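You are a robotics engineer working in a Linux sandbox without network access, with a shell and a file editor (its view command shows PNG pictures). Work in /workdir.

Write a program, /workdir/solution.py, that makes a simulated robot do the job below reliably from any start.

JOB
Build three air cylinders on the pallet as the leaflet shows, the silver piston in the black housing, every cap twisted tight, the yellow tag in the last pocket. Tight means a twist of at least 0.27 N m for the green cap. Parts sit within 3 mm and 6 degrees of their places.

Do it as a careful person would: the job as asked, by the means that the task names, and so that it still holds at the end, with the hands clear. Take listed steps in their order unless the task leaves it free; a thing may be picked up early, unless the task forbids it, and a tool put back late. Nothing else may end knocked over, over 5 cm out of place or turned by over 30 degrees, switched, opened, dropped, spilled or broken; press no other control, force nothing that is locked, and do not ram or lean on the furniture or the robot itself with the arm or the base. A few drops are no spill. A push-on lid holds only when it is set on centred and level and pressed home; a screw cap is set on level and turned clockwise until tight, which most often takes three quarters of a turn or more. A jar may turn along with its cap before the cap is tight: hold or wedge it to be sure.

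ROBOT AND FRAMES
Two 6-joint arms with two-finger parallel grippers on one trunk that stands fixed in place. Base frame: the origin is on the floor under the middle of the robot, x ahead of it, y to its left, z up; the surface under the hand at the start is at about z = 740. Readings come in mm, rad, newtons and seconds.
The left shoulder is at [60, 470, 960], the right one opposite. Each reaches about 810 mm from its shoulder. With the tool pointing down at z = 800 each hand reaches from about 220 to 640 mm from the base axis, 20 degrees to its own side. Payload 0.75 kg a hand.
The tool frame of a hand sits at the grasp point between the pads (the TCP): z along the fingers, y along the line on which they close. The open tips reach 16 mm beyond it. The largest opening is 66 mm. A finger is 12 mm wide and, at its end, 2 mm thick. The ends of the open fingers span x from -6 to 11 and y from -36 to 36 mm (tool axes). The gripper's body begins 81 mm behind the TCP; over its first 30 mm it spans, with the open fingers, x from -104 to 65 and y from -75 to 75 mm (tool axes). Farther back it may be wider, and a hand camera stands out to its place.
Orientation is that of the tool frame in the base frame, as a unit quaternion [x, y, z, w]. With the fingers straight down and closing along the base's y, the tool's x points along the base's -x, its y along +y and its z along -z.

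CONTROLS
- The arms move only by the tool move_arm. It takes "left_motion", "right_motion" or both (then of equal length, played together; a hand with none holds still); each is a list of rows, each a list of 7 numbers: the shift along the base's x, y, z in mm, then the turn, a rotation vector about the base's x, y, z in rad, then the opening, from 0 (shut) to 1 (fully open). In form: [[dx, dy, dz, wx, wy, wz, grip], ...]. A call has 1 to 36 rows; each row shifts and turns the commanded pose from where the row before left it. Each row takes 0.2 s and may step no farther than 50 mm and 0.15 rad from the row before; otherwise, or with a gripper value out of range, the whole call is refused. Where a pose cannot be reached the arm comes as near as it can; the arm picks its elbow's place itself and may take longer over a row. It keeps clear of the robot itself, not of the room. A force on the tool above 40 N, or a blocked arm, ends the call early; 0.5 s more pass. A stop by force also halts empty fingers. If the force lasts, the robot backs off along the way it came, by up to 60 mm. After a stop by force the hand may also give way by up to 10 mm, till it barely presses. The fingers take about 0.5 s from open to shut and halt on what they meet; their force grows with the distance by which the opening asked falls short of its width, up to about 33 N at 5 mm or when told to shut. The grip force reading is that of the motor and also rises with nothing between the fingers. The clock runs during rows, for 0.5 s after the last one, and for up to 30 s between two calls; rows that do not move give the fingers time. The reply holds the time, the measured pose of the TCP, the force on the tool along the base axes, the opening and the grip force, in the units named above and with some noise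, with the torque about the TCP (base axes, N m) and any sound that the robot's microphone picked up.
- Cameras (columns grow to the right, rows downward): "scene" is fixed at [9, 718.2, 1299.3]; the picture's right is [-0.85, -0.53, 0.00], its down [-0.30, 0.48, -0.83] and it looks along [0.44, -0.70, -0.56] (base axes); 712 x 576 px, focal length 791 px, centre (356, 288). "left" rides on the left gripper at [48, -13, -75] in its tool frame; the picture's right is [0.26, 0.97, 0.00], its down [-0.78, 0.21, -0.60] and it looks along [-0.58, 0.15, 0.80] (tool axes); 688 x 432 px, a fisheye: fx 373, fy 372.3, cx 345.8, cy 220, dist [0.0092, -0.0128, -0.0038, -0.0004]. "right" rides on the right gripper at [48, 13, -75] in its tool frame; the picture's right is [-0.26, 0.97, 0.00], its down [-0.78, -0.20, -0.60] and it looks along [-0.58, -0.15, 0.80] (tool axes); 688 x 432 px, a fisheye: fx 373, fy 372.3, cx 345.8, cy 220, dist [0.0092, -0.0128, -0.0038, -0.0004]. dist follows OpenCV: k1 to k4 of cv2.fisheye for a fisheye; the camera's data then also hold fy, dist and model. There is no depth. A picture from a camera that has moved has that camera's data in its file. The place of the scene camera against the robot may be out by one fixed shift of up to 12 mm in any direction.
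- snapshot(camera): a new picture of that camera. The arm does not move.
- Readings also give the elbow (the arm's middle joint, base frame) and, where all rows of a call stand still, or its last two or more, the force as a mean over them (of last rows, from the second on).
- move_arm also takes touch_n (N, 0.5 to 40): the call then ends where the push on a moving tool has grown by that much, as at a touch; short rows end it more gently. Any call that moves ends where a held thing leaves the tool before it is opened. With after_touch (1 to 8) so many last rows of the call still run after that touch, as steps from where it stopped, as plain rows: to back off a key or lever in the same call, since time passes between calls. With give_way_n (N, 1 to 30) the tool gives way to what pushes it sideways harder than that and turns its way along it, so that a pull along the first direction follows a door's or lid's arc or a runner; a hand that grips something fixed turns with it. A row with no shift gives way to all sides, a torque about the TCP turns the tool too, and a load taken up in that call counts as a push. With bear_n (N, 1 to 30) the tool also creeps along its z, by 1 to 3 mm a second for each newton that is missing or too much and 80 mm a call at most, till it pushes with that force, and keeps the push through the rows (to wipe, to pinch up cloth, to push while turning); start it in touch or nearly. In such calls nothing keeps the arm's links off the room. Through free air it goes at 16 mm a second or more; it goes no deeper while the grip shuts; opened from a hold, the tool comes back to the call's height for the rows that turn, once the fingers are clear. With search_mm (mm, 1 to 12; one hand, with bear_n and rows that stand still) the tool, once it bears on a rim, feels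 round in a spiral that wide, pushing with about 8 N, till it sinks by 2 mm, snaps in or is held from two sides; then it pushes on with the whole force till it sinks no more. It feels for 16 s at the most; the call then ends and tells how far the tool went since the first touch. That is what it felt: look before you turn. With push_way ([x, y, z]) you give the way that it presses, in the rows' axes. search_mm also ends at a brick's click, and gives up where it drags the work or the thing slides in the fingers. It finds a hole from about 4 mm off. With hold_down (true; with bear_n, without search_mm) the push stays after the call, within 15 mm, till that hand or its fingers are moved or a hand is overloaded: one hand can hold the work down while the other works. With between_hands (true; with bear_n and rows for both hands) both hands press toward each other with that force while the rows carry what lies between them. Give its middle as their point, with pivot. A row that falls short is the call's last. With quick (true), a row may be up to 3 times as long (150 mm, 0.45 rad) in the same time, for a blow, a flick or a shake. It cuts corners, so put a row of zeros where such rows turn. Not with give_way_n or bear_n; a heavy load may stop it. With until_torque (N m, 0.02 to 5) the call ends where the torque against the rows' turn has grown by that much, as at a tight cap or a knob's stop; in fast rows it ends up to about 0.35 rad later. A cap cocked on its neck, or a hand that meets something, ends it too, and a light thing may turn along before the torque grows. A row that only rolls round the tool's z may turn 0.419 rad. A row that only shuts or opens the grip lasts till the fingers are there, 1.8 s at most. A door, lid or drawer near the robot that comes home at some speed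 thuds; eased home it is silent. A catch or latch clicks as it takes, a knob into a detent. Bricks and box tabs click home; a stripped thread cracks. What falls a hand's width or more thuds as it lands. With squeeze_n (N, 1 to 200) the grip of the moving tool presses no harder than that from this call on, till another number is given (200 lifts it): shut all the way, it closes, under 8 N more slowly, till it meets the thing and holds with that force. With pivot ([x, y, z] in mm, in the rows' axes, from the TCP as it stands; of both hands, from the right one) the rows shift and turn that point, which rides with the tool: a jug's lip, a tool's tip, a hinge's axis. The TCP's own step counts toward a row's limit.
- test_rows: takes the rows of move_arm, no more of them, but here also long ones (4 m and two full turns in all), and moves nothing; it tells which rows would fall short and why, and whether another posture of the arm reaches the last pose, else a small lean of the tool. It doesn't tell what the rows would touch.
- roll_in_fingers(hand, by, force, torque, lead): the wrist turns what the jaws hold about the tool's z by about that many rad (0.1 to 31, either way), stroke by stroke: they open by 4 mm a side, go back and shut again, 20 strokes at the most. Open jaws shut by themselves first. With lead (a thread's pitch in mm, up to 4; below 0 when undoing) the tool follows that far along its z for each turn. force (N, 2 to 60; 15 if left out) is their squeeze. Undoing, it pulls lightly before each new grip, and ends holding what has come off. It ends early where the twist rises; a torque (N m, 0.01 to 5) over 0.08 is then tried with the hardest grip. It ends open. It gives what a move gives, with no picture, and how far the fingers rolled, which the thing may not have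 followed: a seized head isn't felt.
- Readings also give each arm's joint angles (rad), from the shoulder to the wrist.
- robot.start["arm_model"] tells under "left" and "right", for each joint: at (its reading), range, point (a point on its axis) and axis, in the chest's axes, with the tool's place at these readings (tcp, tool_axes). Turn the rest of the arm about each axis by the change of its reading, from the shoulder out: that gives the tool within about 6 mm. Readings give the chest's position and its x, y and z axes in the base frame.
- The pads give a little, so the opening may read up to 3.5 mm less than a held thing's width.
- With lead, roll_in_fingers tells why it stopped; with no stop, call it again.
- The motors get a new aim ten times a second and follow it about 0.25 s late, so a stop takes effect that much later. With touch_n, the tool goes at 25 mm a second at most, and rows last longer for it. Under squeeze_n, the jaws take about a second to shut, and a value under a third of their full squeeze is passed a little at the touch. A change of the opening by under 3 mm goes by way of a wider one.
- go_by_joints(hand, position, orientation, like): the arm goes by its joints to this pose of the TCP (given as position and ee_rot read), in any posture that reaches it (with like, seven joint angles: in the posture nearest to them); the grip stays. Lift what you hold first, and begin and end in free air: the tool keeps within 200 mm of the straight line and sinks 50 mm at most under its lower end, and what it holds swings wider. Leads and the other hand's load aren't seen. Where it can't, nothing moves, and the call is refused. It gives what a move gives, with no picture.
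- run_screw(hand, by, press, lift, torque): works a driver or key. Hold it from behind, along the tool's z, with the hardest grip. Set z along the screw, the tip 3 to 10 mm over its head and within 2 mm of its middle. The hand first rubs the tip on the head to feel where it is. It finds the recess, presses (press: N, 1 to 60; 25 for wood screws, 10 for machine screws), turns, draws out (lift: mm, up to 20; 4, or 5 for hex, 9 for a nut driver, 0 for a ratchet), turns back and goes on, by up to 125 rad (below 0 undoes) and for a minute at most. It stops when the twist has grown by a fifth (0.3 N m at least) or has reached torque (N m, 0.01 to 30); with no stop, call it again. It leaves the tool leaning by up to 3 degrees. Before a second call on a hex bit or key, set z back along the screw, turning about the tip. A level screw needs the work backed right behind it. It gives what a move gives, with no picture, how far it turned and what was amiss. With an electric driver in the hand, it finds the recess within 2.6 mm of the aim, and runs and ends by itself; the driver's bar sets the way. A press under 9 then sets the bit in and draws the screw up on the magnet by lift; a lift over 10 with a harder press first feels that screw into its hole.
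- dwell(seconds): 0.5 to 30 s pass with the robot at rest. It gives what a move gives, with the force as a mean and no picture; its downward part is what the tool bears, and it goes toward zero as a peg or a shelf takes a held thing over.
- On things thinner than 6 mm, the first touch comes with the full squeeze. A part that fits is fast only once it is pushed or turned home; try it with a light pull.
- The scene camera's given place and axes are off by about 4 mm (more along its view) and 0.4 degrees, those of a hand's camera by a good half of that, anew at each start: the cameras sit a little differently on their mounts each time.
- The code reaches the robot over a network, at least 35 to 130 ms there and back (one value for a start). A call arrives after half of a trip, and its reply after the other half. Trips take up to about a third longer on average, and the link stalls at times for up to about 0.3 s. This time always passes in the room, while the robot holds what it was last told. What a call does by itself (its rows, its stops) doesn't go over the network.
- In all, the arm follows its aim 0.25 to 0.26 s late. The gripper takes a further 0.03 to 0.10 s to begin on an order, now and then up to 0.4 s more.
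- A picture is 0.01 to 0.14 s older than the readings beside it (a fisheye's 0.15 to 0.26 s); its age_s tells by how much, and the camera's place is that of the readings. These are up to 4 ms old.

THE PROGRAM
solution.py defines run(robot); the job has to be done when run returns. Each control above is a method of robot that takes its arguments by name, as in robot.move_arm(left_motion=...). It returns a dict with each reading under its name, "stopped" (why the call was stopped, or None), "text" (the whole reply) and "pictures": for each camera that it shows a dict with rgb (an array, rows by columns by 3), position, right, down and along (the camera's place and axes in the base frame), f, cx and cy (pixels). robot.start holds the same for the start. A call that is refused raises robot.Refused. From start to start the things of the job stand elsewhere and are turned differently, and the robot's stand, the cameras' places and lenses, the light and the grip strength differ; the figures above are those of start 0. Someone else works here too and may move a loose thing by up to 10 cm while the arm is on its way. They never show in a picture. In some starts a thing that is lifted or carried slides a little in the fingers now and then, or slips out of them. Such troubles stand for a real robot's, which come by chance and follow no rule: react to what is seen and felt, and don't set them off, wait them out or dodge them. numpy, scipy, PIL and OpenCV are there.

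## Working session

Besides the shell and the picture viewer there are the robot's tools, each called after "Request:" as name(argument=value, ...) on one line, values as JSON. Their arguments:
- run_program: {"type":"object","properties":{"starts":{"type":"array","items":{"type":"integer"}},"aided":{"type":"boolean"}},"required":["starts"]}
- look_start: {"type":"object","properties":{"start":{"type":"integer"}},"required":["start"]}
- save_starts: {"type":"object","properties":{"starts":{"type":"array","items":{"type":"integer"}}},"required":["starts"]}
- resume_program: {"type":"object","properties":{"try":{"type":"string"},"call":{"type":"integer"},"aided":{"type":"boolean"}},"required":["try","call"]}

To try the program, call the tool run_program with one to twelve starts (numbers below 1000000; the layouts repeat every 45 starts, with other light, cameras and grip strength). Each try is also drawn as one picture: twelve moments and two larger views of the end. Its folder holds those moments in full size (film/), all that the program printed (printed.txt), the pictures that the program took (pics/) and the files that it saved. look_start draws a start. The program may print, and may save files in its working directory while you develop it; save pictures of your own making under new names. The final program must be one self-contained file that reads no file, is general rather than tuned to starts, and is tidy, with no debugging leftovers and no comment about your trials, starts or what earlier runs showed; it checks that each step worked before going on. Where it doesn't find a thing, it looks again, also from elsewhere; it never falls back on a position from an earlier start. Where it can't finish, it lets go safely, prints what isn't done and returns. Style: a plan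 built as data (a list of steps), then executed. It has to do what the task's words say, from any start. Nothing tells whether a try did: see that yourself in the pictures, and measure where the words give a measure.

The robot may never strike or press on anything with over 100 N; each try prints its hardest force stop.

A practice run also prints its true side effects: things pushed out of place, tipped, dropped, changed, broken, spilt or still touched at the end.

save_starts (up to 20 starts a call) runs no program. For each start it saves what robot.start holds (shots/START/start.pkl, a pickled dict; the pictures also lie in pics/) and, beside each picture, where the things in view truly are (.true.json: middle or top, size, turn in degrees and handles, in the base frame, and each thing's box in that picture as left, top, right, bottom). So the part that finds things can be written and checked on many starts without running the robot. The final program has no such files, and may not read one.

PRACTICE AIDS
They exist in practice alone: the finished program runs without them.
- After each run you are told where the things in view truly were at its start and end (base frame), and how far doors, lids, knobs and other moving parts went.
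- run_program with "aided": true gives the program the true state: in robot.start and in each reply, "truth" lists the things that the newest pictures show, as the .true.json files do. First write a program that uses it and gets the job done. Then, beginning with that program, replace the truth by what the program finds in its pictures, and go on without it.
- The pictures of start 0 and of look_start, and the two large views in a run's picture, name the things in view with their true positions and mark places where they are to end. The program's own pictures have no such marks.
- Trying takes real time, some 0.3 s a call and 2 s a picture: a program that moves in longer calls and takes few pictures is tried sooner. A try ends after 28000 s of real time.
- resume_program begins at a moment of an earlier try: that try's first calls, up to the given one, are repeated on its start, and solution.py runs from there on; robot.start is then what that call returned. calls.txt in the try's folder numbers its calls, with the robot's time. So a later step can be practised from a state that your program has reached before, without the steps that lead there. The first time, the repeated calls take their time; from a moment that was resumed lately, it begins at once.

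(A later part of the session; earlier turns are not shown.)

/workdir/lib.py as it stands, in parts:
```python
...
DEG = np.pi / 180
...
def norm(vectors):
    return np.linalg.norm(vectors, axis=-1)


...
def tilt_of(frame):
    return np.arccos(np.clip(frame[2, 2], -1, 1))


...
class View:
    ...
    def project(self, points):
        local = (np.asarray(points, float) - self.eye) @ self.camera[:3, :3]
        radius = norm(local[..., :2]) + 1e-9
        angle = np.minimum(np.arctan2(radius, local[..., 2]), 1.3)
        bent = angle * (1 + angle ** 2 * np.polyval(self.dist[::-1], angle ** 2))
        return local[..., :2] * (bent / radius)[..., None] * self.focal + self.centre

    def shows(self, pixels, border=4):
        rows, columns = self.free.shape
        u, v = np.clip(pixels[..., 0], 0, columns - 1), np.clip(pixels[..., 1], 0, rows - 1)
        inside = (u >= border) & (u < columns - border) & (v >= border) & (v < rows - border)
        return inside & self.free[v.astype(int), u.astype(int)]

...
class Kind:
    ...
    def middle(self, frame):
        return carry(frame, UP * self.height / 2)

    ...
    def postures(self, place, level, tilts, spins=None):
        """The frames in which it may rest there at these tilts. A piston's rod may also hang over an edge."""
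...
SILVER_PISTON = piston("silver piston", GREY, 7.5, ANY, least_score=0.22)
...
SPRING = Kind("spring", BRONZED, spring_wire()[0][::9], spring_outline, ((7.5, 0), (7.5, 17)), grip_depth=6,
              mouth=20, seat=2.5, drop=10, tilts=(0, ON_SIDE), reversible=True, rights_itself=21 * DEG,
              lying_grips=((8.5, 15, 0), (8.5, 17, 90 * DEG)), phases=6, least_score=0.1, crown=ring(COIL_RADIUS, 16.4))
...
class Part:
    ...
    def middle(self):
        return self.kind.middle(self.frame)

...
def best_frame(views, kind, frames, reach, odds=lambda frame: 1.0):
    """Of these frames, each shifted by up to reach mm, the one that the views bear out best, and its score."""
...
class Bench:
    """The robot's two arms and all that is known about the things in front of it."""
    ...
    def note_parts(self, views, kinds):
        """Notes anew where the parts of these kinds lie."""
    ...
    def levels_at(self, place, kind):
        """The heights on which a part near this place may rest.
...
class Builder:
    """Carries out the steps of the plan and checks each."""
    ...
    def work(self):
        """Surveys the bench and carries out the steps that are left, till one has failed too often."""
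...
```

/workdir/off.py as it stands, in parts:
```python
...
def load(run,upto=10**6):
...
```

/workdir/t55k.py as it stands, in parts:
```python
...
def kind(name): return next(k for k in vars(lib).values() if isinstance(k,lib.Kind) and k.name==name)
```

```bash
cd /workdir && cat src/e_parts.py && cat src/l_job.py
```

```text
# ---------------------------------------------------------------------------- the parts
# A part's frame has its origin in the middle of its foot and its z along its axis.

RADIUS, HOUSING_HEIGHT, TUBE_HEIGHT, CAP_HEIGHT, CAP_PLATE = 19.9, 25.0, 23.0, 8.0, 3.6
TUBE_RADIUS, CYLINDER_HEIGHT, THIRD = 12.35, 28.8, 120 * DEG
PROUD = 4.0  # how much higher a cap stands on the housing's rim than in its seat
ON_SIDE, UPTURNED, OVERHANG = 90 * DEG, 180 * DEG, 16 * DEG
IN_GAP = TABLE - 18  # where the rod of a piston ends that hangs by its head in a gap of the table
UNLIKELY = 0.88  # the weight of a posture that has to fit clearly better than the others to be believed
CLEAR_MARKS = 0.3
COIL_RADIUS, COIL_PITCH, WIRE_RADIUS = 6.75, 3.9, 0.62
REDDISH, GREENISH = Colour(red=(0.6, 9)), Colour(red=(-9, -0.22), blue=(-9, -0.1))
YELLOWISH, BRONZED = Colour(red=(-0.1, 0.35), blue=(-9, -0.6)), Colour(red=(0.08, 0.9), blue=(-1.6, -0.06))
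BLACK, GREY = Colour(red=(-0.45, 0.2), light=(0, 0.33)), Colour((-0.28, 0.05), (-0.08, 0.26), (0.3, 9))
TEAL = Colour((-0.7, -0.3), (0.04, 0.35), (0.3, 0.8))


def housing_outline(eye, bore, shine, contrast):
    """The rim's inner edge, the tube's top and, if it stands out, the silhouette."""
    edges = [circle(16.9, HOUSING_HEIGHT, shine), circle(TUBE_RADIUS, TUBE_HEIGHT, -shine, count=36),
             circle(bore, TUBE_HEIGHT, shine, count=36)] if eye[2] > HOUSING_HEIGHT + 0.4 * norm(eye[:2]) else []
    return np.concatenate(edges + [drum(eye, RADIUS, 0, HOUSING_HEIGHT, contrast, 60 if contrast.any() else 30)])


def piston_outline(eye, radius, contrast):
    """The silhouette; on a piston that hardly stands out, also the seal, the rod's end and its hole."""
    head, rod = drum(eye, radius, 0, 3, contrast, 30), drum(eye, 3.6, 3, 21, contrast, 16)
    if contrast.any():
        return np.concatenate([head[~crosses(eye, head, 4.1, 3, 21)], rod[~crosses(eye, rod, radius + 0.5, 0, 3)]])
    if eye[2] < 3:
        rod = rod[~crosses(eye, rod, radius + 0.5, 0, 3)]
    else:
        head = head[~crosses(eye, head, 4.1, 3, 21)]
    seal = np.concatenate([circle(radius, 0.8, LIGHT, count=70), circle(radius, 2.2, LIGHT, count=70)])
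    faces = seal[:, 2] @ unit(eye) > 0.45
    seal[:, 2] = np.sign(seal[:, 0, 2:] - 1.5) * UP
    return np.concatenate([head, rod, seal[faces]] + [circle(1.5, 21, LIGHT, count=24)] * int(unit(eye)[2] > 0.5))


@functools.lru_cache(None)
def spring_wire():
    """Points of the wire, and its direction there: four turns between two closed ends."""
    turns = np.linspace(-1, 5, 270)
    wire = np.stack([COIL_RADIUS * np.cos(2 * np.pi * turns), COIL_RADIUS * np.sin(2 * np.pi * turns),
                     0.7 + COIL_PITCH * np.clip(turns, 0, 4)], 1)
    return wire, unit(np.gradient(wire, axis=0))


def spring_outline(eye):
    """The edges of the wire where no other turn covers them, or the silhouette from where it is too fine to see."""
    if norm(eye) > 195:
        return drum(eye, 7.2, 0.5, 16.5, -BRONZE, 30)
    whole = spring_wire()[0]
    wire, along = (rows[::2] for rows in spring_wire())
    across = unit(np.cross(along, eye - wire))
    edges = np.concatenate([np.stack([wire + WIRE_RADIUS * side * across, along, side * across, 0 * wire - BRONZE], 1)
                            for side in (1, -1)])
    nearest = (unit(edges[:, 0] + 0.5 * edges[:, 2] - eye) @ unit(whole - eye).T).max(1)
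    return edges[np.arccos(np.minimum(nearest, 1)) * norm(eye - whole.mean(0)) > WIRE_RADIUS + 0.35]


def cap_outline(eye, top=CAP_HEIGHT):
    return drum(eye, RADIUS - 0.1, top - CAP_PLATE, top, -GREEN, 72)


def cylinder_outline(eye):
    """The cap's silhouette, or that of the whole if it is seen from the side."""
    if eye[2] > HOUSING_HEIGHT + 0.4 * norm(eye[:2]):
        return cap_outline(eye, CYLINDER_HEIGHT)
    return drum(eye, RADIUS, 0, CYLINDER_HEIGHT, ANY, 60)


def cylinder_skin(eye):
    """The cap's top, or the near side of its rim if it is seen from the side."""
    if eye[2] > HOUSING_HEIGHT + 0.8 * norm(eye[:2]):
        return np.r_[ring(9, CYLINDER_HEIGHT, 8), ring(17, CYLINDER_HEIGHT - 1.5)]
    rim = ring(RADIUS, CYLINDER_HEIGHT - CAP_PLATE / 2, 40)
    return rim[unit(rim[:, :2]) @ unit(eye[:2]) > 0.5]


def tag_outline(eye):
    rings = [circle(radius + 0.65 * side, 18, side * YELLOW, count=24) for radius in (9.7, 13.7) for side in (1, -1)]
    return np.concatenate([drum(eye, RADIUS, 0, 18, -YELLOW, 60)] + rings * int(eye[2] > 40))


def ring(radius, height, count=16):
    return circle(radius, height, ANY, count=count)[:, 0]


@dataclass(frozen=True, eq=False)
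class Kind:
    """A kind of part."""
    name: str
    colour: Colour
    skin: object  # the points at which it shows that colour, or what gives them for a place of the eye
    outline: callable
    profile: tuple  # radius and height of the rims on which it can rest
    grip_depth: float  # how far under its top the tips take it
    mouth: float = 0.0  # how high over the pallet its foot is as it enters its place,
    seat: float = -POCKET_DEPTH  # and once it is in
    drop: float = 0.0  # how far above its seat the fingers have to let it go
    tilts: tuple = (0.0,)  # at which it may be found,
    fallen: tuple = ()  # and further ones after a fall
    reversible: bool = False  # it may stand on either end
    rights_itself: float = 30 * DEG  # from up to this tilt
    lying_grips: tuple = ()  # how it is taken unless it stands: how far from its foot, how wide and how far askew
    phases: int = 1  # in how many turns about its axis it looks different
    least_score: float = 0.4
    crown: np.ndarray = None  # the points that still show once it is inside a housing

    @property
    def height(self):
        return self.profile[-1][1]

    @property
    def radius(self):
        return max(radius for radius, _ in self.profile)

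    @property
    def width(self):
        return 2 * self.profile[-1][0]

    @property
    def rims(self):
        return np.concatenate([ring(radius, height) for radius, height in self.profile])

    def middle(self, frame):
        return carry(frame, UP * self.height / 2)

    def depth_under(self, axes):
        """How far the part reaches below its origin when it is turned this way."""
        return max(radius * norm(axes[2, :2]) - height * axes[2, 2] for radius, height in self.profile)

    def resting(self, axes, place, level):
        """The part's frame when it rests on the level with its middle over the place."""
        return pose([*(place[:2] - axes[:2, 2] * self.height / 2), level + self.depth_under(axes)], axes)

    def off_upright(self, axes):
        return min(tilt_of(axes), np.pi - tilt_of(axes)) if self.reversible else tilt_of(axes)

    def settled(self, frame, level):
        """The frame in which the part comes to rest when it is let go in this one and tips over its lowest point."""
        if self.reversible and tilt_of(frame) > ON_SIDE:
            frame = frame @ pose(UP * self.height, rot_y(np.pi))
        tips = min((tilt - tilt_of(frame) for tilt in self.tilts + self.fallen), key=abs)
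        tipping = turn(tips * unit(np.cross(UP, frame[:3, 2])))
        pivot = min(carry(frame, self.rims), key=lambda point: point[2])
        return self.resting(tipping @ frame[:3, :3], pivot + tipping @ (self.middle(frame) - pivot), level)

    @property
    def spins(self):
        return [rot_z(2 * np.pi * k / self.phases) for k in range(self.phases)]

    def postures(self, place, level, tilts, spins=None):
        """The frames in which it may rest there at these tilts. A piston's rod may also hang over an edge."""
        frames, headings = [], np.arange(0, 180 if self.reversible else 360, 15) * DEG
        for tilt, spin in itertools.product([UPTURNED] if level == IN_GAP else tilts, self.spins[:spins]):
            for heading in headings if 0 < tilt < UPTURNED else [0]:
                frames.append(self.resting(rot_z(heading) @ rot_y(tilt) @ spin, place, level))
                if ON_SIDE < tilt < UPTURNED:
                    frames.append(frames[-1] @ pose([0, 0, 0], rot_y(OVERHANG)))
        return frames


def housing(name, colour, bore, shine, contrast):
    outline = functools.partial(housing_outline, bore=bore, shine=shine, contrast=contrast)
    return Kind(name, colour, ring(18.4, 24), outline, ((RADIUS, 0), (RADIUS, HOUSING_HEIGHT)), grip_depth=11,
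                fallen=(ON_SIDE, UPTURNED), lying_grips=((14, 2 * RADIUS, 0),))


def piston(name, colour, radius, contrast, least_score):
    outline = functools.partial(piston_outline, radius=radius, contrast=contrast)
    return Kind(name, colour, np.r_[ring(radius - 2, 3, 8), ring(1, 10, 4), ring(1, 16, 4)], outline,
                ((radius, 0), (radius, 3), (3.6, 21)), grip_depth=7, mouth=19, seat=-1, drop=10,
                tilts=(0, ON_SIDE + np.arctan2(radius - 3.6, 18)), least_score=least_score, crown=ring(2.4, 21),
                lying_grips=((13.5, 7.2, 0), (1.5, 2 * radius, 0), (4, 2 * radius, 0), (10.5, 21.5, 90 * DEG)))


RED_HOUSING = housing("red housing", REDDISH, 10.5, np.array([1.0, 0, 0]), -RED)
BLACK_HOUSING = housing("black housing", BLACK, 8.5, LIGHT, LIGHT)
SILVER_HOUSING = housing("silver housing", GREY, 10.5, LIGHT, ANY)
BLACK_PISTON = piston("black piston", BLACK, 9.5, LIGHT, least_score=0.4)
SILVER_PISTON = piston("silver piston", GREY, 7.5, ANY, least_score=0.22)
PISTONS = BLACK_PISTON, SILVER_PISTON
SPRING = Kind("spring", BRONZED, spring_wire()[0][::9], spring_outline, ((7.5, 0), (7.5, 17)), grip_depth=6,
              mouth=20, seat=2.5, drop=10, tilts=(0, ON_SIDE), reversible=True, rights_itself=21 * DEG,
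              lying_grips=((8.5, 15, 0), (8.5, 17, 90 * DEG)), phases=6, least_score=0.1, crown=ring(COIL_RADIUS, 16.4))
CAP = Kind("green cap", GREENISH, ring(9, CAP_HEIGHT), cap_outline,
           ((16.4, 0), (RADIUS, CAP_HEIGHT - CAP_PLATE), (RADIUS, CAP_HEIGHT)), grip_depth=3.8, mouth=21, seat=16.8,
           fallen=(UPTURNED,), rights_itself=82 * DEG, lying_grips=((6.5, 2 * RADIUS, 0),))
TAG = Kind("yellow tag", YELLOWISH, ring(17, 18), tag_outline, ((RADIUS, 0), (RADIUS, 18)), grip_depth=8,
           fallen=(ON_SIDE,), lying_grips=((12, 2 * RADIUS, 0),), least_score=0.25)
CYLINDER = Kind("cylinder", GREENISH, cylinder_skin, cylinder_outline, ((RADIUS, 0), (RADIUS, CYLINDER_HEIGHT)),
                grip_depth=19, fallen=(ON_SIDE,), rights_itself=42 * DEG, lying_grips=((15, 2 * RADIUS, 0),))
POCKET = Kind("pocket", Colour(), ring(10, 0), lambda eye: circle(POCKET_RADIUS, 0, LIGHT, count=80),
              ((POCKET_RADIUS, 0),), grip_depth=0, seat=0)


@dataclass(eq=False)
class Part:
    kind: Kind
    frame: np.ndarray
    level: float
    score: float = 1.0

    @property
    def middle(self):
        return self.kind.middle(self.frame)

    @property
    def upright(self):
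        return tilt_of(self.frame) < 30 * DEG

    @property
    def lying(self):
        return 30 * DEG < tilt_of(self.frame) < UPTURNED - 30 * DEG

    @property
    def overhangs(self):
        """Whether it reaches down past the edge of what bears it."""
        return carry(self.frame, self.kind.rims)[:, 2].min() < max(self.level, TABLE) - 2.5 and not self.upright

    @property
    def believed(self):
        return self.score > self.kind.least_score

    def odds(self, eye, frame):
        """Seen along its axis, a piston looks much the same whichever way it points, so what was seen before counts."""
        turned = self.kind in PISTONS and frame[:3, 2] @ self.frame[:3, 2] < 0.3
        return UNLIKELY ** (3 if hides_rod(self.kind, frame, eye) else 1) if turned else 1.0


def hides_rod(kind, frame, eye):
    """Whether this is a piston of which the eye sees little more than the back of its head."""
    return kind in PISTONS and unit(carry(inverse(frame), eye))[2] < -0.85


def refit(view, kind, frame, shift, lift, tilt, reaches=(4, 3, 2.5)):
    """Fits the part's outline near this frame, from which it may be off by about so much."""
    covariance, axis = spread(shift, shift, lift, tilt, tilt, 0.12 * norm(frame[:2, 2]) + 0.001), frame[:3, 2]
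    covariance[3:, 3:] += np.outer(axis, axis) * 0.4 ** 2 * (kind.phases > 1)
    return fit_outline([view], kind.outline, frame, covariance, reaches)


def turn_of_marks(view, frame, radius, height, half_width):
    """The yaw, up to a third of a turn, of three light marks on this circle of the frame, and how clear they are."""
    angles = np.arange(360) * DEG
    centre = carry(frame, UP * height)
    outward = np.stack([np.cos(angles), np.sin(angles)], 1)
    pixels = view.project(centre + radius * np.c_[outward, -outward @ frame[:2, 2]])
    light, shown = np.log(sample(view.colour, pixels)[:, 0] + 0.05), 1.0 * view.shows(pixels)

    def mean_about(half):
        total, count = (ndimage.uniform_filter1d(row, 2 * half + 1, mode="wrap") for row in (light * shown, shown))
        return total / np.maximum(count, 1e-3)

    clear = (shown * (mean_about(half_width) - mean_about(3 * half_width))).reshape(3, 120).sum(0)
    return angles[np.argmax(clear)], clear.max()


def green_all_round(view, frame, height):
    """Whether the cap at this height over the frame lacks its white marks, as one that is upside down does."""
    pixels = view.project(carry(frame, ring(14.5, height, 360)))
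    red, green, _ = sample(view.colour, pixels).T + 0.02
    tints = np.log(red / green)[view.shows(pixels)]
    return len(tints) > 200 and np.sum(tints > 0.5 * np.median(tints)) < 5


def covers_tube(view, kind, frame):
    """Whether the piston or spring shows over the tube of the housing in this frame, as one that is not down does."""
    radii = (11.5, 12.5, 13.5) if kind is SPRING else [(kind.radius + 1 + TUBE_RADIUS) / 2]
    pixels = view.project(carry(frame, np.concatenate([ring(radius, TUBE_HEIGHT, 60) for radius in radii])))
    colours = sample(view.colour, pixels)
    stands_out = norm(np.log((colours + 0.02) / (np.median(colours, 0) + 0.02))) > 0.8
    return np.mean(kind.colour.covers(colours) & view.shows(pixels) & (stands_out | (kind is SPRING))) > 0.045


def best_frame(views, kind, frames, reach, odds=lambda frame: 1.0):
    """Of these frames, each shifted by up to reach mm, the one that the views bear out best, and its score."""
    step = max(reach / 16, 1.2 / max(view.pixels_per_mm(frames[0][:3, 3]) for view in views))
    ticks = step * np.arange(-np.ceil(reach / step), np.ceil(reach / step) + 1)
    shifts = np.array([(x, y, 0) for x in ticks for y in ticks])
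    best = -1.0, frames[0]
    for frame in frames:
        total, weight = 0, 0.3
        for view in views:
            scores, share = outline_scores(view, kind.outline, frame, shifts)
            skin = carry(frame, kind.skin(carry(inverse(frame), view.eye)) if callable(kind.skin) else kind.skin)
            pixels = view.project(skin[view.sees(skin)]) + view.drift(frame[:3, 3], shifts)
            if pixels.size:
                scores *= np.minimum(kind.colour.covers(sample(view.colour, pixels)).mean(1) / 0.8, 1)
            if len(views) > 1:
                scores = cv2.blur(cv2.dilate(scores.reshape(len(ticks), -1), np.ones((4, 4))), (2, 2)).ravel()
            total, weight = total + scores * share ** 2, weight + share ** 2
        score = odds(frame) * total.max() / weight
        if score > best[0]:
            best = score, shifted(frame, shifts[np.argmax(total)])
    return best


def locate(view, kind, frame, reach, lift, tilt, heights=(0,)):
    """Seeks the part within reach of this frame, at these heights over it. Returns its fit."""
    frames = [shifted(frame, height * UP) @ pose([0, 0, 0], spin) for height in heights for spin in kind.spins]
    score, found = best_frame([view], kind, frames, reach)
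    return refit(view, kind, found if score > 0.1 else frame, 1.0, lift, tilt, (6, 4, 3, 2.5))


def locate_capped(view, frame, reach):
    """The cylinder's frame, shifted to where the view shows the middle of its cap, which may be proud and cocked."""
    foot = UP * (CYLINDER_HEIGHT - CAP_HEIGHT)
    fit = locate(view, CAP, frame @ pose(foot), reach, 2.0, 0.08, (0, PROUD / 2, PROUD))
    dev.log('  capped', fit.matched, fit.shown, twist_between(frame @ pose(foot), fit.frame) * [1, 1, 1, 57, 57, 57], dev.theta(fit.frame[:3, 3]))  #DBG
    plate = UP * (CAP_HEIGHT - CAP_PLATE / 2)
    return replace(fit, frame=shifted(frame, carry(fit.frame, plate) - carry(frame, foot + plate)))


# ---------------------------------------------------------------------------- the job

@dataclass(frozen=True)
class Step:
    action: str
    kind: Kind
    pocket: str

    def __str__(self):
        return f"{self.action} the {self.kind.name} ({self.pocket} pocket)"


CYLINDERS = {"back left": (RED_HOUSING, BLACK_PISTON, SPRING),
             "back right": (BLACK_HOUSING, SILVER_PISTON, SPRING),
             "front right": (SILVER_HOUSING, BLACK_PISTON, SPRING)}
PLAN = ([Step("fit", kinds[layer], pocket) for layer in range(3) for pocket, kinds in CYLINDERS.items()]
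        + [step for pocket in CYLINDERS for step in (Step("fit", CAP, pocket), Step("tighten", CYLINDER, pocket))]
        + [Step("fit", TAG, "front left")])
TRIES, NUDGES = 8, 4


def repair(pocket):
    """The steps that put a cylinder together again after it has fallen apart."""
    shell, *inner = CYLINDERS[pocket]
    return ([Step("clear", kind, pocket) for kind in (CAP, *inner)] + [Step("fit", shell, pocket)]
            + [Step("refit", kind, pocket) for kind in inner] + [Step("fit", CAP, pocket)])


class Builder:
    """Carries out the steps of the plan and checks each."""

    def __init__(self, robot):
        self.bench = Bench(robot, [step.kind for step in PLAN if step.action == "fit"])
        self.handler = Handler(self.bench)
        self.left = list(PLAN)

    def choose(self, kind, pocket):
        """The planner for that loose part of this kind which is the easiest to fit, or is already over the pocket."""
        planners = [Planner(self.bench, part, pocket) for part in self.bench.loose if part.kind is kind]
        return min(planners, default=None,
                   key=lambda planner: (planner.part.level <= PALLET_TOP, planner.next_move(detours=False).cost))

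    def take(self, kind, planner, direct=True):
        """Takes up the planner's part and returns the move to go on with. Where that fails, looks over the table."""
        move = planner and self.handler.approach(planner, direct)
        if not (move and self.handler.pick(planner.part, move.pick)):
            self.bench.look_again([kind], planner and planner.part)
            raise Setback(f"no {kind.name} could be taken where one had been seen")
        return move

    def fetch(self, kind, pocket):
        """Takes a part of this kind into a hand that can put it into the pocket. Returns the grasp for that."""
        planner = self.choose(kind, pocket)
        for _ in range(5):
            move = self.take(kind, planner)
            if move.spot is None:
                return move.put
            self.handler.set_down(move.put, move.spot)
            planner = Planner(self.bench, planner.part, pocket)
        raise Setback(f"the {kind.name} does not come within reach")

    def put_in(self, kind, pocket, put):
        """Puts the held part into its place and looks whether it sits. One that should fall in is helped along."""
        bench = self.bench
        self.handler.insert(put, pocket)
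        part = Part(kind, pose(bench.pocket(pocket) + kind.mouth * UP), PALLET_TOP + kind.mouth)
        nudges = NUDGES if kind.drop else 0
        while not bench.inspect(put.arm, kind, pocket):
            dev.log('RESULT', False, dev.near(bench.pocket(pocket) + 10 * UP, 45))  #DBG
            if not nudges:
                bench.loose.append(part)
                raise Setback(f"the {kind.name} does not sit in its place")
            put, nudges = Planner(bench, part, pocket).crosswise(put), nudges - 1
            self.handler.nudge(put, part, pocket)
        dev.log('RESULT', True, dev.near(bench.pocket(pocket) + 10 * UP, 45))  #DBG
        bench.note_fitted(kind, pocket)

    def fit(self, kind, pocket):
        self.put_in(kind, pocket, self.fetch(kind, pocket))

    def refit(self, kind, pocket):
        """Fits the part unless it has stayed in its housing."""
        if self.bench.inspect(self.bench.working, kind, pocket):
            self.bench.note_fitted(kind, pocket)
        else:
            self.fit(kind, pocket)

    def clear(self, kind, pocket):
        """Moves a part of this kind that has fallen on the pallet to the table."""
        for part in [part for part in self.bench.loose if part.kind is kind and part.level > PEG_TOP and part.believed]:
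            move = self.take(kind, Planner(self.bench, part, pocket), direct=False)
            self.handler.set_down(move.put, move.spot)

    def tighten(self, kind, pocket):
        """Lifts the cylinder out, tightens its cap between both hands and puts it back."""
        bench = self.bench
        if bench.filled[pocket]:
            bench.note_lifted(pocket)
        elif pocket not in bench.tight and not any(part.kind is kind and part.believed for part in bench.loose):
            self.left[:0] = repair(pocket)
            bench.note_apart([*CYLINDERS[pocket], CAP])
            raise Setback("it has fallen apart")
        put = self.fetch(kind, pocket)
        if pocket not in bench.tight:
            Twister(self.handler, pocket, CYLINDERS[pocket][0]).tighten()
        self.put_in(kind, pocket, put)

    def recover(self):
        """Sets down what is still held, or looks where it has fallen."""
        bench, load = self.bench, self.handler.load
        if load and load.is_held:
            move = Planner(bench, load.part, self.left[0].pocket).way_out(load)
            if move.put is None:
                raise Setback(f"there is no room to set the {load.part.kind.name} down")
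            self.handler.set_down(move.put, move.spot)
        elif load:
            self.handler.load = None
            bench.travel(load.arm, load.arm.raised(load.arm.tool, TRAVEL_HEIGHT))
            bench.look_again([load.part.kind])

    def work(self):
        """Surveys the bench and carries out the steps that are left, till one has failed too often."""
        persist(self.bench.survey, 3)
        setbacks = collections.Counter()
        while self.left and setbacks[self.left[0]] < TRIES:
            step = self.left[0]
            dev.log('=====', step, dev.clock())  #DBG
            try:
                getattr(self, step.action)(step.kind, step.pocket)
                self.left.pop(0)
            except Setback as reason:
                print(f"{step}: {reason}")
                dev.log(dev.n(), 'SETBACK', reason)  #DBG
                setbacks[step] += 1
                self.bench.failures += [self.handler.tried] if self.handler.tried else []
                persist(lambda attempt: self.recover(), 4)

    def withdraw(self):
        """Leaves both hands empty and clear of the work, about where they were at first."""
        self.recover()
        for arm in self.bench.arms:
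            self.bench.park(arm)
        for arm in self.bench.arms:
            self.bench.travel(arm, arm.home, alone=False)


def run(robot):
    robot = dev.start(robot)  #DBG
    builder = Builder(robot)
    dev.prepare(builder)  #DBG
    for stage in (builder.work, builder.withdraw):
        try:
            stage()
        except (Setback, robot.Refused) as reason:
            print(reason)
    for step in builder.left:
        print("not done:", step)
    dev.log('GAVE UP' if builder.left else 'done', dev.clock())  #DBG
```

```bash
cd /workdir && cat src/j_handling.py && cat dev.py && ls runs | tail -30
```

```text
# ---------------------------------------------------------------------------- handling a part

# Where a part is tried, from the middle of its place as that is seen.
SEARCH = [np.zeros(3)] * 2 + [1.1 * rot_z(k * 144 * DEG)[:, 0] for k in range(5)]


def with_marks(view, frame):
    """A cap's frame, turned so that its x points at one of its marks."""
    yaw, clear = turn_of_marks(view, frame, 15, CAP_HEIGHT, 4)
    dev.log('  marks %.0f %.2f' % (yaw / DEG, clear))  #DBG
    return frame @ pose([0, 0, 0], rot_z(yaw - yaw_of(frame))) if clear > CLEAR_MARKS else frame


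def without(view, kind, frame):
    """The view with what this part covers marked as hidden."""
    view = copy.copy(view)
    view.hide(carry(frame, kind.rims), 4)
    return view


@dataclass
class Load:
    """A part in a hand, with its frame in the tool's."""
    arm: Arm
    part: Part
    held: np.ndarray
    width: float

    @property
    def frame(self):
        return self.arm.tool @ self.held

    def upright_at(self, foot, tool, yaw=None):
        """The pose, turned much like this one, at which the part stands upright with its foot there."""
        axes = turn(np.cross(tool[:3, :3] @ self.held[:3, 2], UP)) @ tool[:3, :3]
        if yaw is not None:
            axes = rot_z(wrap(yaw - yaw_of(axes @ self.held[:3, :3]), THIRD)) @ axes
        return pose(foot - axes @ self.held[:3, 3], axes)

    @property
    def is_held(self):
        return self.width - 3.5 < self.arm.opening < self.width + 2

    def feel(self):
        if not self.is_held:
            raise Setback(f"the {self.arm.name} hand does not hold the {self.part.kind.name}")

    def see(self, view):
        """Corrects where the part sits in the fingers. It has slid down in them if it then fits the view far better."""
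        self.feel()
        kind, frame = self.part.kind, self.frame
        dev.keep('held', view, kind=kind.name, frame=frame)  #DBG
        lift, margin = (0.2, 0.2) if kind.drop else (1.0, 0.1)
        fits = [locate(view, kind, shifted(frame, -slide * UP), 5, lift, 0.025) for slide in (0, 3, 6, 9, 12)
                if slide < kind.grip_depth + 2]
        fit = max(fits, key=lambda fit: fit.share + margin * (fit is fits[0]))
        dev.log('  held' if fit is fits[0] else '  SLID', kind.name, fit.matched, fit.shown, twist_between(self.held, inverse(self.arm.tool) @ fit.frame) * [1, 1, 1, 57, 57, 57], (inverse(self.arm.tool) @ fit.frame)[:3, 3])  #DBG
        self.held = inverse(self.arm.tool) @ (with_marks(view, fit.frame) if kind is CAP else fit.frame)


class Handler:
    """Takes parts up, sets them down and puts them into their places."""

    def __init__(self, bench):
        self.bench = bench
        self.load = self.tried = None  # what is held, and the grasp that was tried last

    def sight(self, view, part):
        """Finds the part in a close view, near where it is thought to be. Returns whether it is there.

        A cap that shows no marks is upside down. Which end of a fallen housing is which does not show from above.
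        """
        kind, places, reach = part.kind, [part.middle], 13
        dev.keep('sight', view, kind=kind.name, frame=part.frame, level=part.level)  #DBG
        if kind is SPRING:
            places, reach = likely_places([view], kind, part.level, norm(MAP - part.middle[:2]) < 18, 2), 4
        usual = [frame for place in places for frame in kind.postures(place, part.level, kind.tilts)]
        fallen = kind.postures(part.middle, part.level, kind.fallen) if kind is CAP or not part.upright else []
        fallen = [frame for frame in fallen if kind is CYLINDER or frame[:2, 2] @ part.frame[:2, 2] > -0.5]
        for frames in filter(None, (usual, fallen)):
            score, frame = best_frame([view], kind, frames, reach, functools.partial(part.odds, view.eye))
            dev.log(' sight', kind.name, '%.2f' % score, kind.middle(frame), kind.middle(frame) - part.middle, round(tilt_of(frame) / DEG), dev.near(part.middle))  #DBG
            if score > kind.least_score:
                part.frame, part.score = frame, max(part.score, score)
                if self.refine(view, part, 2.0) and not (kind.colour is GREENISH and part.upright
                                                         and green_all_round(view, part.frame, kind.height)):
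                    return True
        return False

    @staticmethod
    def refine(view, part, doubt):
        """Fits the part's frame to the view and returns whether it fits. A part that has fallen may stand askew."""
        if part.kind is CYLINDER and part.upright:
            fit = locate_capped(view, part.frame, 2 * doubt)
        else:
            fit = refit(view, part.kind, part.frame, doubt, 0.2 if part.kind.drop else doubt,
                        0.003 if part.upright else 0.04, (6, 4, 3, 2.5))
            if fit.share < 0.6 and part.upright and not part.kind.drop:
                askew = refit(view, part.kind, part.frame, 3, 3, 0.12, (10, 6, 4, 3, 2.5))
                fit = askew if askew.share > max(fit.share + 0.3, 0.65) else fit
                dev.log('  ASKEW' if fit is askew else '  not askew', askew.matched, askew.shown, round(tilt_of(askew.frame) / DEG))  #DBG
        dev.log('  refine', fit.matched, fit.shown, twist_between(part.frame, fit.frame) * [1, 1, 1, 57, 57, 57], part.kind.middle(fit.frame))  #DBG
        part.frame = with_marks(view, fit.frame) if part.kind is CAP else fit.frame
        return fit.share > 0.35

    def approach(self, planner, direct):
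        """Brings a hand over the part and looks, till what it sees bears a move out. None if it finds no such move."""
        move, part = planner.next_move(direct), planner.part
        overheads = self.bench.overheads(part.middle)
        for _ in range(4):
            if move.pick:
                arm, lookout = move.pick.arm, backed_off(move.pick.tool)
                dev.log(dev.n(), 'plan', part.kind.name, '%.1f' % move.cost, move.pick.arm.name, np.array(heading_and_lean(move.pick.tool) + heading_and_lean(move.put.tool)) / DEG, move.spot)  #DBG
            elif overheads:
                arm, lookout = overheads.pop(0)
                dev.log(dev.n(), 'no plan', part.kind.name)  #DBG
            else:
                break
            self.tried = move.pick
            arm.want_opening(MAX_OPENING)
            self.bench.travel(arm, lookout)
            if not self.sight(self.bench.look(arm), part):
                return None
            move = planner.next_move(direct)
            if move.pick and move.pick.arm is arm and norm(twist_between(lookout, move.pick.tool)[3:]) < 18 * DEG:
                return move
            planner.inertia *= 3
        return None

    def pick(self, part, grasp):
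        """Takes the part and lifts it a little. Returns whether the fingers have found it."""
        self.tried, arm, seen = grasp, grasp.arm, part.middle
        arm.want_opening(grasp.opening)
        arm.move(arm.hover(grasp.tool, grasp.entry + HOVER), step=15, rest=1)
        if not self.refine(self.bench.look(arm), part, 1.0):
            raise Setback(f"the {part.kind.name} is no longer under the hand")
        point = pinch_point(grasp.lean)
        target = carry(grasp.tool, point) + part.middle - seen
        arm.line_up(point, target, 0.7)
        to_its_bed = part.lying or part.level == IN_GAP
        path = arm.sink(point, target[2] - 3.5 * to_its_bed)
        arm.drive(arm.course(path), path[-1])
        arm.relax()
        dev.log(dev.n(), ' pick error', carry(arm.tool, point) - target, 'opening %.1f' % arm.opening)  #DBG
        if not to_its_bed and abs(carry(arm.tool, point) - target)[2] > (1.3 if part.kind is CAP else 2.5):
            arm.line_up(point, target, 1.0, by=ELBOW, tries=4)
            arm.relax()
            dev.log(dev.n(), ' pick error', carry(arm.tool, point) - target)  #DBG
            if (carry(arm.tool, point) - target)[2] > part.kind.grip_depth / 2:
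                self.let_go(arm, grasp.opening)
                raise Setback(f"the fingers do not get far enough down beside the {part.kind.name}")
        arm.set_opening(0)
        held = inverse(arm.tool) @ part.frame
        held[1, 3] -= part.kind.middle(held)[1]
        dev.log(dev.n(), ' shut %.1f' % arm.opening, held[:3, 3])  #DBG
        self.load = Load(arm, part, held, grasp.width)
        if not self.load.is_held:
            self.let_go(arm, grasp.opening)
            return False
        self.bench.loose.remove(part)
        arm.move(shifted(arm.tool, 14 * UP), step=5, trust=0)
        return True

    def let_go(self, arm, opening):
        """Opens the fingers and draws them back to where the camera sees the part.

        Tips that cannot open are in a bore, which they would lift, so they are eased out of it first.
        """
        self.load = None
        arm.relax()
        arm.set_opening(opening)
        for _ in range(3):
            if arm.opening < opening - 3:
                dev.log(dev.n(), ' BLOCKED', arm.opening, opening)  #DBG
                arm.set_opening(arm.opening - 3.5)
                arm.move(shifted(arm.tool, 4 * UP), step=2)
                arm.set_opening(opening)
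        tool = arm.tool
        arm.move(shifted(tool, 16 * UP), step=6)
        arm.move(backed_off(tool, 35))
        arm.set_opening(MAX_OPENING)

    def set_down(self, put, spot):
        self.tried, load, kind = put, self.load, self.load.part.kind
        self.bench.travel(load.arm, backed_off(put.tool))
        load.see(self.bench.look(load.arm))
        axes = put.tool[:3, :3] @ load.held[:3, :3]
        tool = kind.resting(axes, spot, TABLE) @ inverse(load.held)
        load.arm.move(shifted(tool, 8 * UP), step=15)
        load.arm.move(shifted(tool, -3 * UP), step=3, trust=0)
        dev.log(dev.n(), ' set down', twist_between(tool, load.arm.tool)[:3], 'tilt %.0f' % (tilt_of(load.frame) / DEG), load.arm.force)  #DBG
        load.part.frame, load.part.level = kind.settled(tool @ load.held, TABLE), TABLE
        self.bench.loose.append(load.part)
        self.let_go(load.arm, min(2 * kind.radius + GAP + 4, MAX_OPENING))

    def insert(self, put, pocket):
        """Lowers the load into its place and lets go; where it sticks, tries again round about."""
        self.tried, load, arm, kind = put, self.load, self.load.arm, self.load.part.kind
        yaw = self.bench.gaps(pocket) if kind is CAP else None
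        mouth = self.bench.pocket(pocket) + UP * kind.mouth
        for attempt, aside in enumerate(SEARCH):
            lookout = load.upright_at(mouth, put.tool, yaw) @ pose([-10 - 8 * (kind is CAP), 0, -42])
            if attempt:
                arm.move(shifted(arm.tool, 12 * UP), lookout, step=10, rest=1)
                self.bench.calibration.loosen_pallet(1.5, 0.7 * DEG)
            else:
                self.bench.travel(arm, lookout)
            view = self.bench.look(arm)
            bare = without(view, kind, load.frame)
            mouth = self.bench.see_pocket(bare, pocket) + UP * kind.mouth
            view.camera = bare.camera
            load.see(view)
            aside = aside + dev.offset(kind, pocket)  #DBG
            if self.push_in(load.upright_at(mouth + aside, put.tool, yaw), mouth + aside):
                return self.let_go(arm, put.opening)
        raise Setback(f"the {kind.name} does not go in")

    def nudge(self, grasp, part, pocket):
        """Shuts the fingers loosely about the housing's axis, so that a part stuck there is centred and falls in."""
        arm, point = grasp.arm, pinch_point(grasp.lean)
        self.bench.travel(arm, backed_off(grasp.tool, 40))
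        view = self.bench.look(arm)
        view.hide(carry(part.frame, np.r_[ring(10, 0), ring(12, part.kind.height)]))
        target = np.r_[self.bench.see_pocket(view, pocket)[:2], NUDGE_HEIGHT]
        arm.want_opening(2 * RADIUS)
        arm.move(arm.hover(shifted(grasp.tool, target - carry(grasp.tool, point)), part.kind.height + 4), step=15)
        arm.line_up(point, target, 0.5)
        path = arm.sink(point, target[2])
        arm.drive(arm.course(path), path[-1])
        arm.relax()
        arm.set_opening(grasp.width + 0.7)
        dev.log(dev.n(), ' nudged', carry(arm.tool, point) - target, arm.opening, arm.name, np.array(heading_and_lean(grasp.tool)) / DEG)  #DBG
        self.let_go(arm, 2 * RADIUS)

    def push_in(self, tool, mouth):
        """Takes the load's foot to the mouth and down from there. Returns whether it may be let go.

        A piston or spring that catches on the edge of the bore slides in once it is free, and a cap is seated later.
        """
        load, arm, kind, foot = self.load, self.load.arm, self.load.part.kind, self.load.held[:3, 3]
        arm.move(arm.hover(tool, HOVER), step=10)
        arm.line_up(foot, mouth + 0.8 * UP, 0.4)
        dev.log('  lined', (lambda q: arm.place_of(q, foot) - mouth)(arm.sink(foot, mouth[2])[-1]))  #DBG
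        path = arm.sink(foot, mouth[2] - (2.5 if kind is CAP else 4), step=3)
        arm.drive(arm.course(path), path[-1], trust=0)
        dev.log('  sunk', load.frame[:3, 3] - mouth, arm.force, 'lean %.0f' % (heading_and_lean(tool)[1] / DEG))  #DBG
        load.feel()
        depth = mouth[2] - load.frame[2, 3]
        if kind.drop and depth > 2.5:
            rim = mouth[2] - kind.mouth + RIM - PALLET_TOP
            further = np.clip(lowest_tip(arm.tool) - rim - 2.5, 0, 9 - depth)
            arm.move(shifted(arm.tool, -further * UP), step=2.5, trust=0)
        if kind.mouth:
            return True
        if -2 < depth < POCKET_DEPTH - 0.5:
            arm.move(shifted(arm.tool, mouth - load.frame[:3, 3] - UP * (POCKET_DEPTH + 2.5)), step=2.5, trust=0)
        dev.log(dev.n(), ' pushed', kind.name, load.frame[:3, 3] - mouth, arm.force)  #DBG
        return mouth[2] - load.frame[2, 3] > 2.4
"""development harness: records calls, can fast-forward through a recorded try"""
import pickle, glob, os, sys, time, numpy as np, cv2
np.set_printoptions(precision=2,suppress=True,linewidth=200)
_log=None
def log(*a):
    global _log
    if _log is None: _log=open('log.txt','w')
    print(*a,file=_log,flush=True)
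def pack(r):
    r=dict(r); r.pop('text',None) if not r.get('stopped') else None
    if r.get('pictures'): r['pictures']={k:{**p,'rgb':cv2.imencode('.png',np.asarray(p['rgb']))[1]} for k,p in r['pictures'].items()}
    return r
def unpack(r):
    r=dict(r); r.setdefault('text','')
    if r.get('pictures'): r['pictures']={k:{**p,'rgb':cv2.imdecode(p['rgb'],1)} for k,p in r['pictures'].items()}
    return r
def records(run):
    out=[]; f=open(f'/workdir/runs/{run}/rec.pkl','rb')
    while True:
        try: out.append(pickle.load(f))
        except Exception: return out
class End(BaseException): pass
class Rec:
    class Refused(Exception): pass
    def __init__(s,robot,replay=None,save=True):
        s.spent={}; s.robot=robot; s.n=0; s.f=open('rec.pkl','wb') if save else None; s.old=[]
        if robot is not None: s.Refused=robot.Refused
        if replay: s.old=records(replay[0])[:replay[1]+1]; s.start=unpack(s.old[0][2])
        else: s.start=robot.start
        s.last=s.start; s.truth=s.start.get('truth'); s.put('start',{},s.start)
    def put(s,n,k,r):
        if s.f: pickle.dump((n,k,pack(r)),s.f); s.f.flush()
    def __getattr__(s,name):
        def call(**k):
            s.n+=1
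            if s.n<len(s.old):
                if s.old[s.n][0]!=name: log('REPLAY MISMATCH',s.n,name,s.old[s.n][0]); raise End()
                r=unpack(s.old[s.n][2]); k=s.old[s.n][1]
            elif s.robot is None: raise End()
            else:
                t0=time.time(); r=getattr(s.robot,name)(**k); s.spent[name]=s.spent.get(name,0)+time.time()-t0
            s.put(name,k,r); s.truth=r.get('truth',s.truth)
            if 'time' in r: s.last=r
            return r
        return call
def ticket(tag):
    """a different small number for each try that runs with this tag"""
    os.makedirs('/workdir/tickets',exist_ok=True)
    for i in range(1000):
        try: os.close(os.open(f'/workdir/tickets/{tag}_{i}',os.O_CREAT|os.O_EXCL)); return i
        except FileExistsError: pass
STEPS,LAG=24,0.075
R=None; T0=time.time()
def start(robot):
    global R,T0
    T0=time.time(); rp=None
    if os.path.exists('/workdir/replay.txt'): a=open('/workdir/replay.txt').read().split(); rp=(a[0],int(a[1]))
    R=Rec(robot,rp); return R
def n(): return R.n
def clock(): return 'call %d sim %.0f real %.0f'%(R.n,R.last['time'],time.time()-T0)
def sound():
    t=R.last.get('text',''); return [l for l in t.split('\n') if 'sound' in l.lower() or 'heard' in l.lower()] or ''
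def near(p,r=25):
    return ' | '.join('%s %s y%s t%s'%(t['name'],[int(x) for x in t['centre']],t.get('yaw'),t.get('tilt')) for t in (R.truth or []) if np.linalg.norm(np.subtract(t['centre'],p))<r and 'holder' not in t['name'])
PEEK=True
def peek(arm):
    if PEEK: R.snapshot(camera=arm.name)
def keep(tag,view,**k):
    """saves a view with its context for offline work"""
    import copy
    v=copy.copy(view); d={a:getattr(v,a) for a in('camera','focal','centre','dist')}; d['rgb']=cv2.imencode('.png',v.rgb)[1]; d['free']=np.packbits(v.free)
    d['tool']=v.camera@np.linalg.inv(v.arm.mount); d['arm']=v.arm.name
    with open('kept.pkl','ab') as f: pickle.dump((tag,R.n,d,k,R.truth),f)

VAR=None
def variant(name):
    global VAR
    if VAR is None:
        import json; tag,table=json.load(open('/workdir/variants.json')); VAR=table[ticket(tag)%len(table)]; log('VARIANT',VAR)
    return VAR.get(name,0)
def theta(p):
    T=[t for t in (R.truth or []) if np.linalg.norm(np.subtract(t['centre'],p))<45]; h=[t for t in T if 'housing' in t['name']]; c=[t for t in T if 'green' in t['name']]
    if not(h and c): return 'unseen'
    h,c=h[0],c[0]; return 'THETA %.0f dz %.0f tilt %s %s housing yaw %s'%((h['yaw']+60-c['yaw']+30)%120-30,c['centre'][2]-h['centre'][2],h['tilt'],c['tilt'],h['yaw'])
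DONE=set(); RNG=np.random.default_rng()
def offset(kind,pocket):
    """a deliberate error at the first try of each piston and spring"""
    if not(kind.drop and variant('offset')) or (kind.name,pocket) in DONE: return 0
    DONE.add((kind.name,pocket)); size=RNG.choice(variant('offset')); a=RNG.uniform(0,2*np.pi); log('OFFSET',kind.name,pocket,size,'%.0f'%np.degrees(a))
    return size*np.array([np.cos(a),np.sin(a),0])
def prepare(builder): pass
055_start49
055_start50
055_start64
055_start88
055_start94
055_start95
056_start1033
056_start139
056_start178
056_start223
056_start268
056_start313
056_start49
056_start88
057_start1040
057_start1041
057_start1042
057_start1043
057_start1044
057_start1045
057_start1046
057_start1047
057_start1048
057_start1069
057_start1078
057_start1084
058_start1045
058_start1047
058_start1090
058_start1135
```

```bash
cd /workdir && cat > t58.py <<'EOF'
import sys,pickle,os
from lib import *
import lib
import copyreg
KINDS={k.name:k for k in vars(lib).values() if isinstance(k,Kind)}
lib.KINDS=KINDS
from t55k import kind
copyreg.pickle(Kind,lambda k:(kind,(k.name,)))
for run in sys.argv[1:]:
    os.makedirs('/tmp/w'+run,exist_ok=True); os.chdir('/tmp/w'+run)
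    dev.R=R=dev.Rec(None,(run,100000),save=False)
    truth={}
    for rec in R.old[:60]:
        for t in rec[2].get('truth') or []: truth.setdefault(t['name'],t)
    b=Builder(R)
    def np_(self,views,kinds):
        for a in self.arms: a.robot=None
        pickle.dump((self,views,truth),open(f'/tmp/sv_{run}.pkl','wb'))
        raise dev.End()
    Bench.note_parts=np_
    try: b.work()
    except dev.End: pass
    print(run,R.n,[(n,t['centre'],t.get('tilt')) for n,t in truth.items() if 'silver p' in n])
EOF
cat t55k.py; df -h /tmp | tail -1
time (python t58.py 058_start1045 058_start1090 & python t58.py 058_start1047 058_start1135; wait); ls -la /tmp/sv_*
```

```text
import lib
def kind(name): return next(k for k in vars(lib).values() if isinstance(k,lib.Kind) and k.name==name)
/dev/vda        252G  9.9G   72G  13% /
058_start1047 31 [('silver piston', [309.0, -176.0, 750.0], 0)]
058_start1135 31 [('silver piston', [469.0, -112.0, 764.0], 0)]
058_start1045 31 [('silver piston', [469.0, -113.0, 764.0], 0)]
058_start1090 31 [('silver piston', [469.0, -113.0, 764.0], 0)]
-rw-r--r-- 1 agent agent 66612000 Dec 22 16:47 /tmp/sv_058_start1045.pkl
-rw-r--r-- 1 agent agent 66613188 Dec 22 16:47 /tmp/sv_058_start1047.pkl
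-rw-r--r-- 1 agent agent 66612194 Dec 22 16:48 /tmp/sv_058_start1090.pkl
-rw-r--r-- 1 agent agent 66611981 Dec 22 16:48 /tmp/sv_058_start1135.pkl
real	0m14.067s
user	0m26.679s
sys	0m0.643s
```

```bash
cd /workdir && cat > t58b.py <<'EOF'
import sys,pickle,os
from lib import *
import lib
os.chdir('/tmp')
for run in sys.argv[1:]:
    b,views,truth=pickle.load(open(f'/tmp/sv_{run}.pkl','rb'))
    T=np.array(truth['silver piston']['centre'])
    old=lib.likely_places
    def lp(views,kind,heights,allowed,count):
        r=old(views,kind,heights,allowed,1000)
        if kind is SILVER_PISTON:
            d=norm(r-T[:2]); print(run,'cands',len(r),'rank',np.argmin(d),d.min(), r[:8].round().tolist())
            for place in [r[np.argmin(d)],T[:2]]:
                levels=b.levels_at(place,kind)
                spot=np.r_[place,levels[0]+kind.height/2]
                near=[v for v in sorted(views,key=lambda v:norm(spot-v.eye)) if v.shows(v.project(spot),8) and norm(spot-v.eye)<2*(v.eye-spot)[2]][:4]
                for level in levels:
                    s,f=best_frame(near,kind,kind.postures(place,level,kind.tilts,spins=1),11)
                    print('   ',place,level,len(near),'%.2f'%s,kind.middle(f),tilt_of(f)/DEG, ['%.2f'%best_frame([v],kind,kind.postures(place,level,(0,),spins=1),11)[0] for v in near])
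            tiles=[]
            for v in near:
                u=v.project(T); t=cv2.getRectSubPix(v.rgb,(90,90),tuple(map(float,u))); tiles.append(cv2.resize(t,None,fx=3,fy=3,interpolation=cv2.INTER_CUBIC))
            while len(tiles)<4: tiles.append(tiles[0]*0)
            cv2.imwrite(f'/tmp/t_{run}.png',np.hstack(tiles)[...,::-1])
        return r[:count]
    lib.likely_places=lp
    b.note_parts(views,b.wanted)
    lib.likely_places=old
    print([(p.kind.name,p.middle.round().tolist(),round(p.score,2)) for p in b.loose if p.kind in (SPRING,SILVER_PISTON)])
EOF
time (python t58b.py 058_start1045 058_start1090 > /tmp/o1 & python t58b.py 058_start1047 058_start1135 >/tmp/o2; wait); cat /tmp/o1 /tmp/o2
python -c "
import cv2,numpy as np
cv2.imwrite('/workdir/v/t58.png',np.vstack([cv2.imread(f'/tmp/t_058_start{s}.png') for s in (1045,1090,1135,1047)]))"
```

```text
058_start1045 cands 76 rank 17 5.5901699437494745 [[261.0, -158.0], [516.0, -87.0], [567.0, -144.0], [567.0, -80.0], [338.0, 360.0], [470.0, 332.0], [512.0, 24.0], [354.0, 352.0]]
    [ 466.5 -108. ] 754.0 4 0.57 [ 470.   -108.87  764.5 ] 0.0 ['0.54', '0.48', '0.62', '0.27']
    [ 469. -113.] 754.0 4 0.55 [ 469.87 -108.64  764.5 ] 0.0 ['0.54', '0.46', '0.52', '0.27']
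[('silver piston', [565.0, -144.0, 743.0], np.float32(0.32)), ('spring', [572.0, 108.0, 748.0], np.float32(0.52)), ('spring', [561.0, -142.0, 748.0], np.float32(0.43)), ('spring', [565.0, -75.0, 748.0], np.float32(0.15))]
058_start1090 cands 79 rank 14 6.4031242374328485 [[516.0, -88.0], [512.0, 24.0], [260.0, -158.0], [334.0, 362.0], [190.0, -174.0], [520.0, -138.0], [468.0, 333.0], [354.0, 352.0]]
    [ 465. -108.] 754.0 4 0.60 [ 469.28 -108.    764.5 ] 0.0 ['0.49', '0.53', '0.58', '0.38']
    [ 469. -113.] 754.0 4 0.61 [ 469.   -107.77  764.5 ] 0.0 ['0.56', '0.49', '0.53', '0.36']
[('spring', [571.0, 109.0, 748.0], np.float32(0.59)), ('spring', [560.0, -142.0, 748.0], np.float32(0.59)), ('spring', [564.0, -74.0, 748.0], np.float32(0.23))]
058_start1047 cands 81 rank 20 1.0 [[464.0, -309.0], [268.0, -124.0], [195.0, -310.0], [538.0, -268.0], [536.0, -220.0], [526.0, -81.0], [540.0, 50.0], [336.0, 212.0]]
    [ 309. -177.] 740.0 2 0.36 [ 311.86 -175.1   750.5 ] 0.0 ['0.35', '0.30']
    [ 309. -176.] 740.0 2 0.36 [ 311.86 -175.05  750.5 ] 0.0 ['0.35', '0.29']
[('silver piston', [196.0, -312.0, 743.0], np.float32(0.25)), ('spring', [538.0, -79.0, 748.0], np.float32(0.78)), ('spring', [538.0, -35.0, 748.0], np.float32(0.78)), ('spring', [552.0, -182.0, 748.0], np.float32(0.52))]
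058_start1135 cands 77 rank 6 5.656854249492381 [[261.0, -156.0], [512.0, 26.0], [190.0, -172.0], [334.0, 362.0], [354.0, 352.0], [520.0, -136.0], [465.0, -108.0], [468.0, 333.0]]
    [ 465. -108.] 754.0 4 0.56 [ 470.1  -108.85  764.5 ] 0.0 ['0.44', '0.42', '0.56', '0.38']
    [ 469. -112.] 754.0 4 0.57 [ 469.86 -108.55  764.5 ] 0.0 ['0.45', '0.47', '0.56', '0.39']
[('silver piston', [522.0, -141.0, 743.0], np.float32(0.23)), ('spring', [560.0, -142.0, 748.0], np.float32(0.81)), ('spring', [571.0, 108.0, 748.0], np.float32(0.7)), ('spring', [566.0, -75.0, 748.0], np.float32(0.39))]
real	0m53.817s
user	1m40.475s
sys	0m1.466s
```

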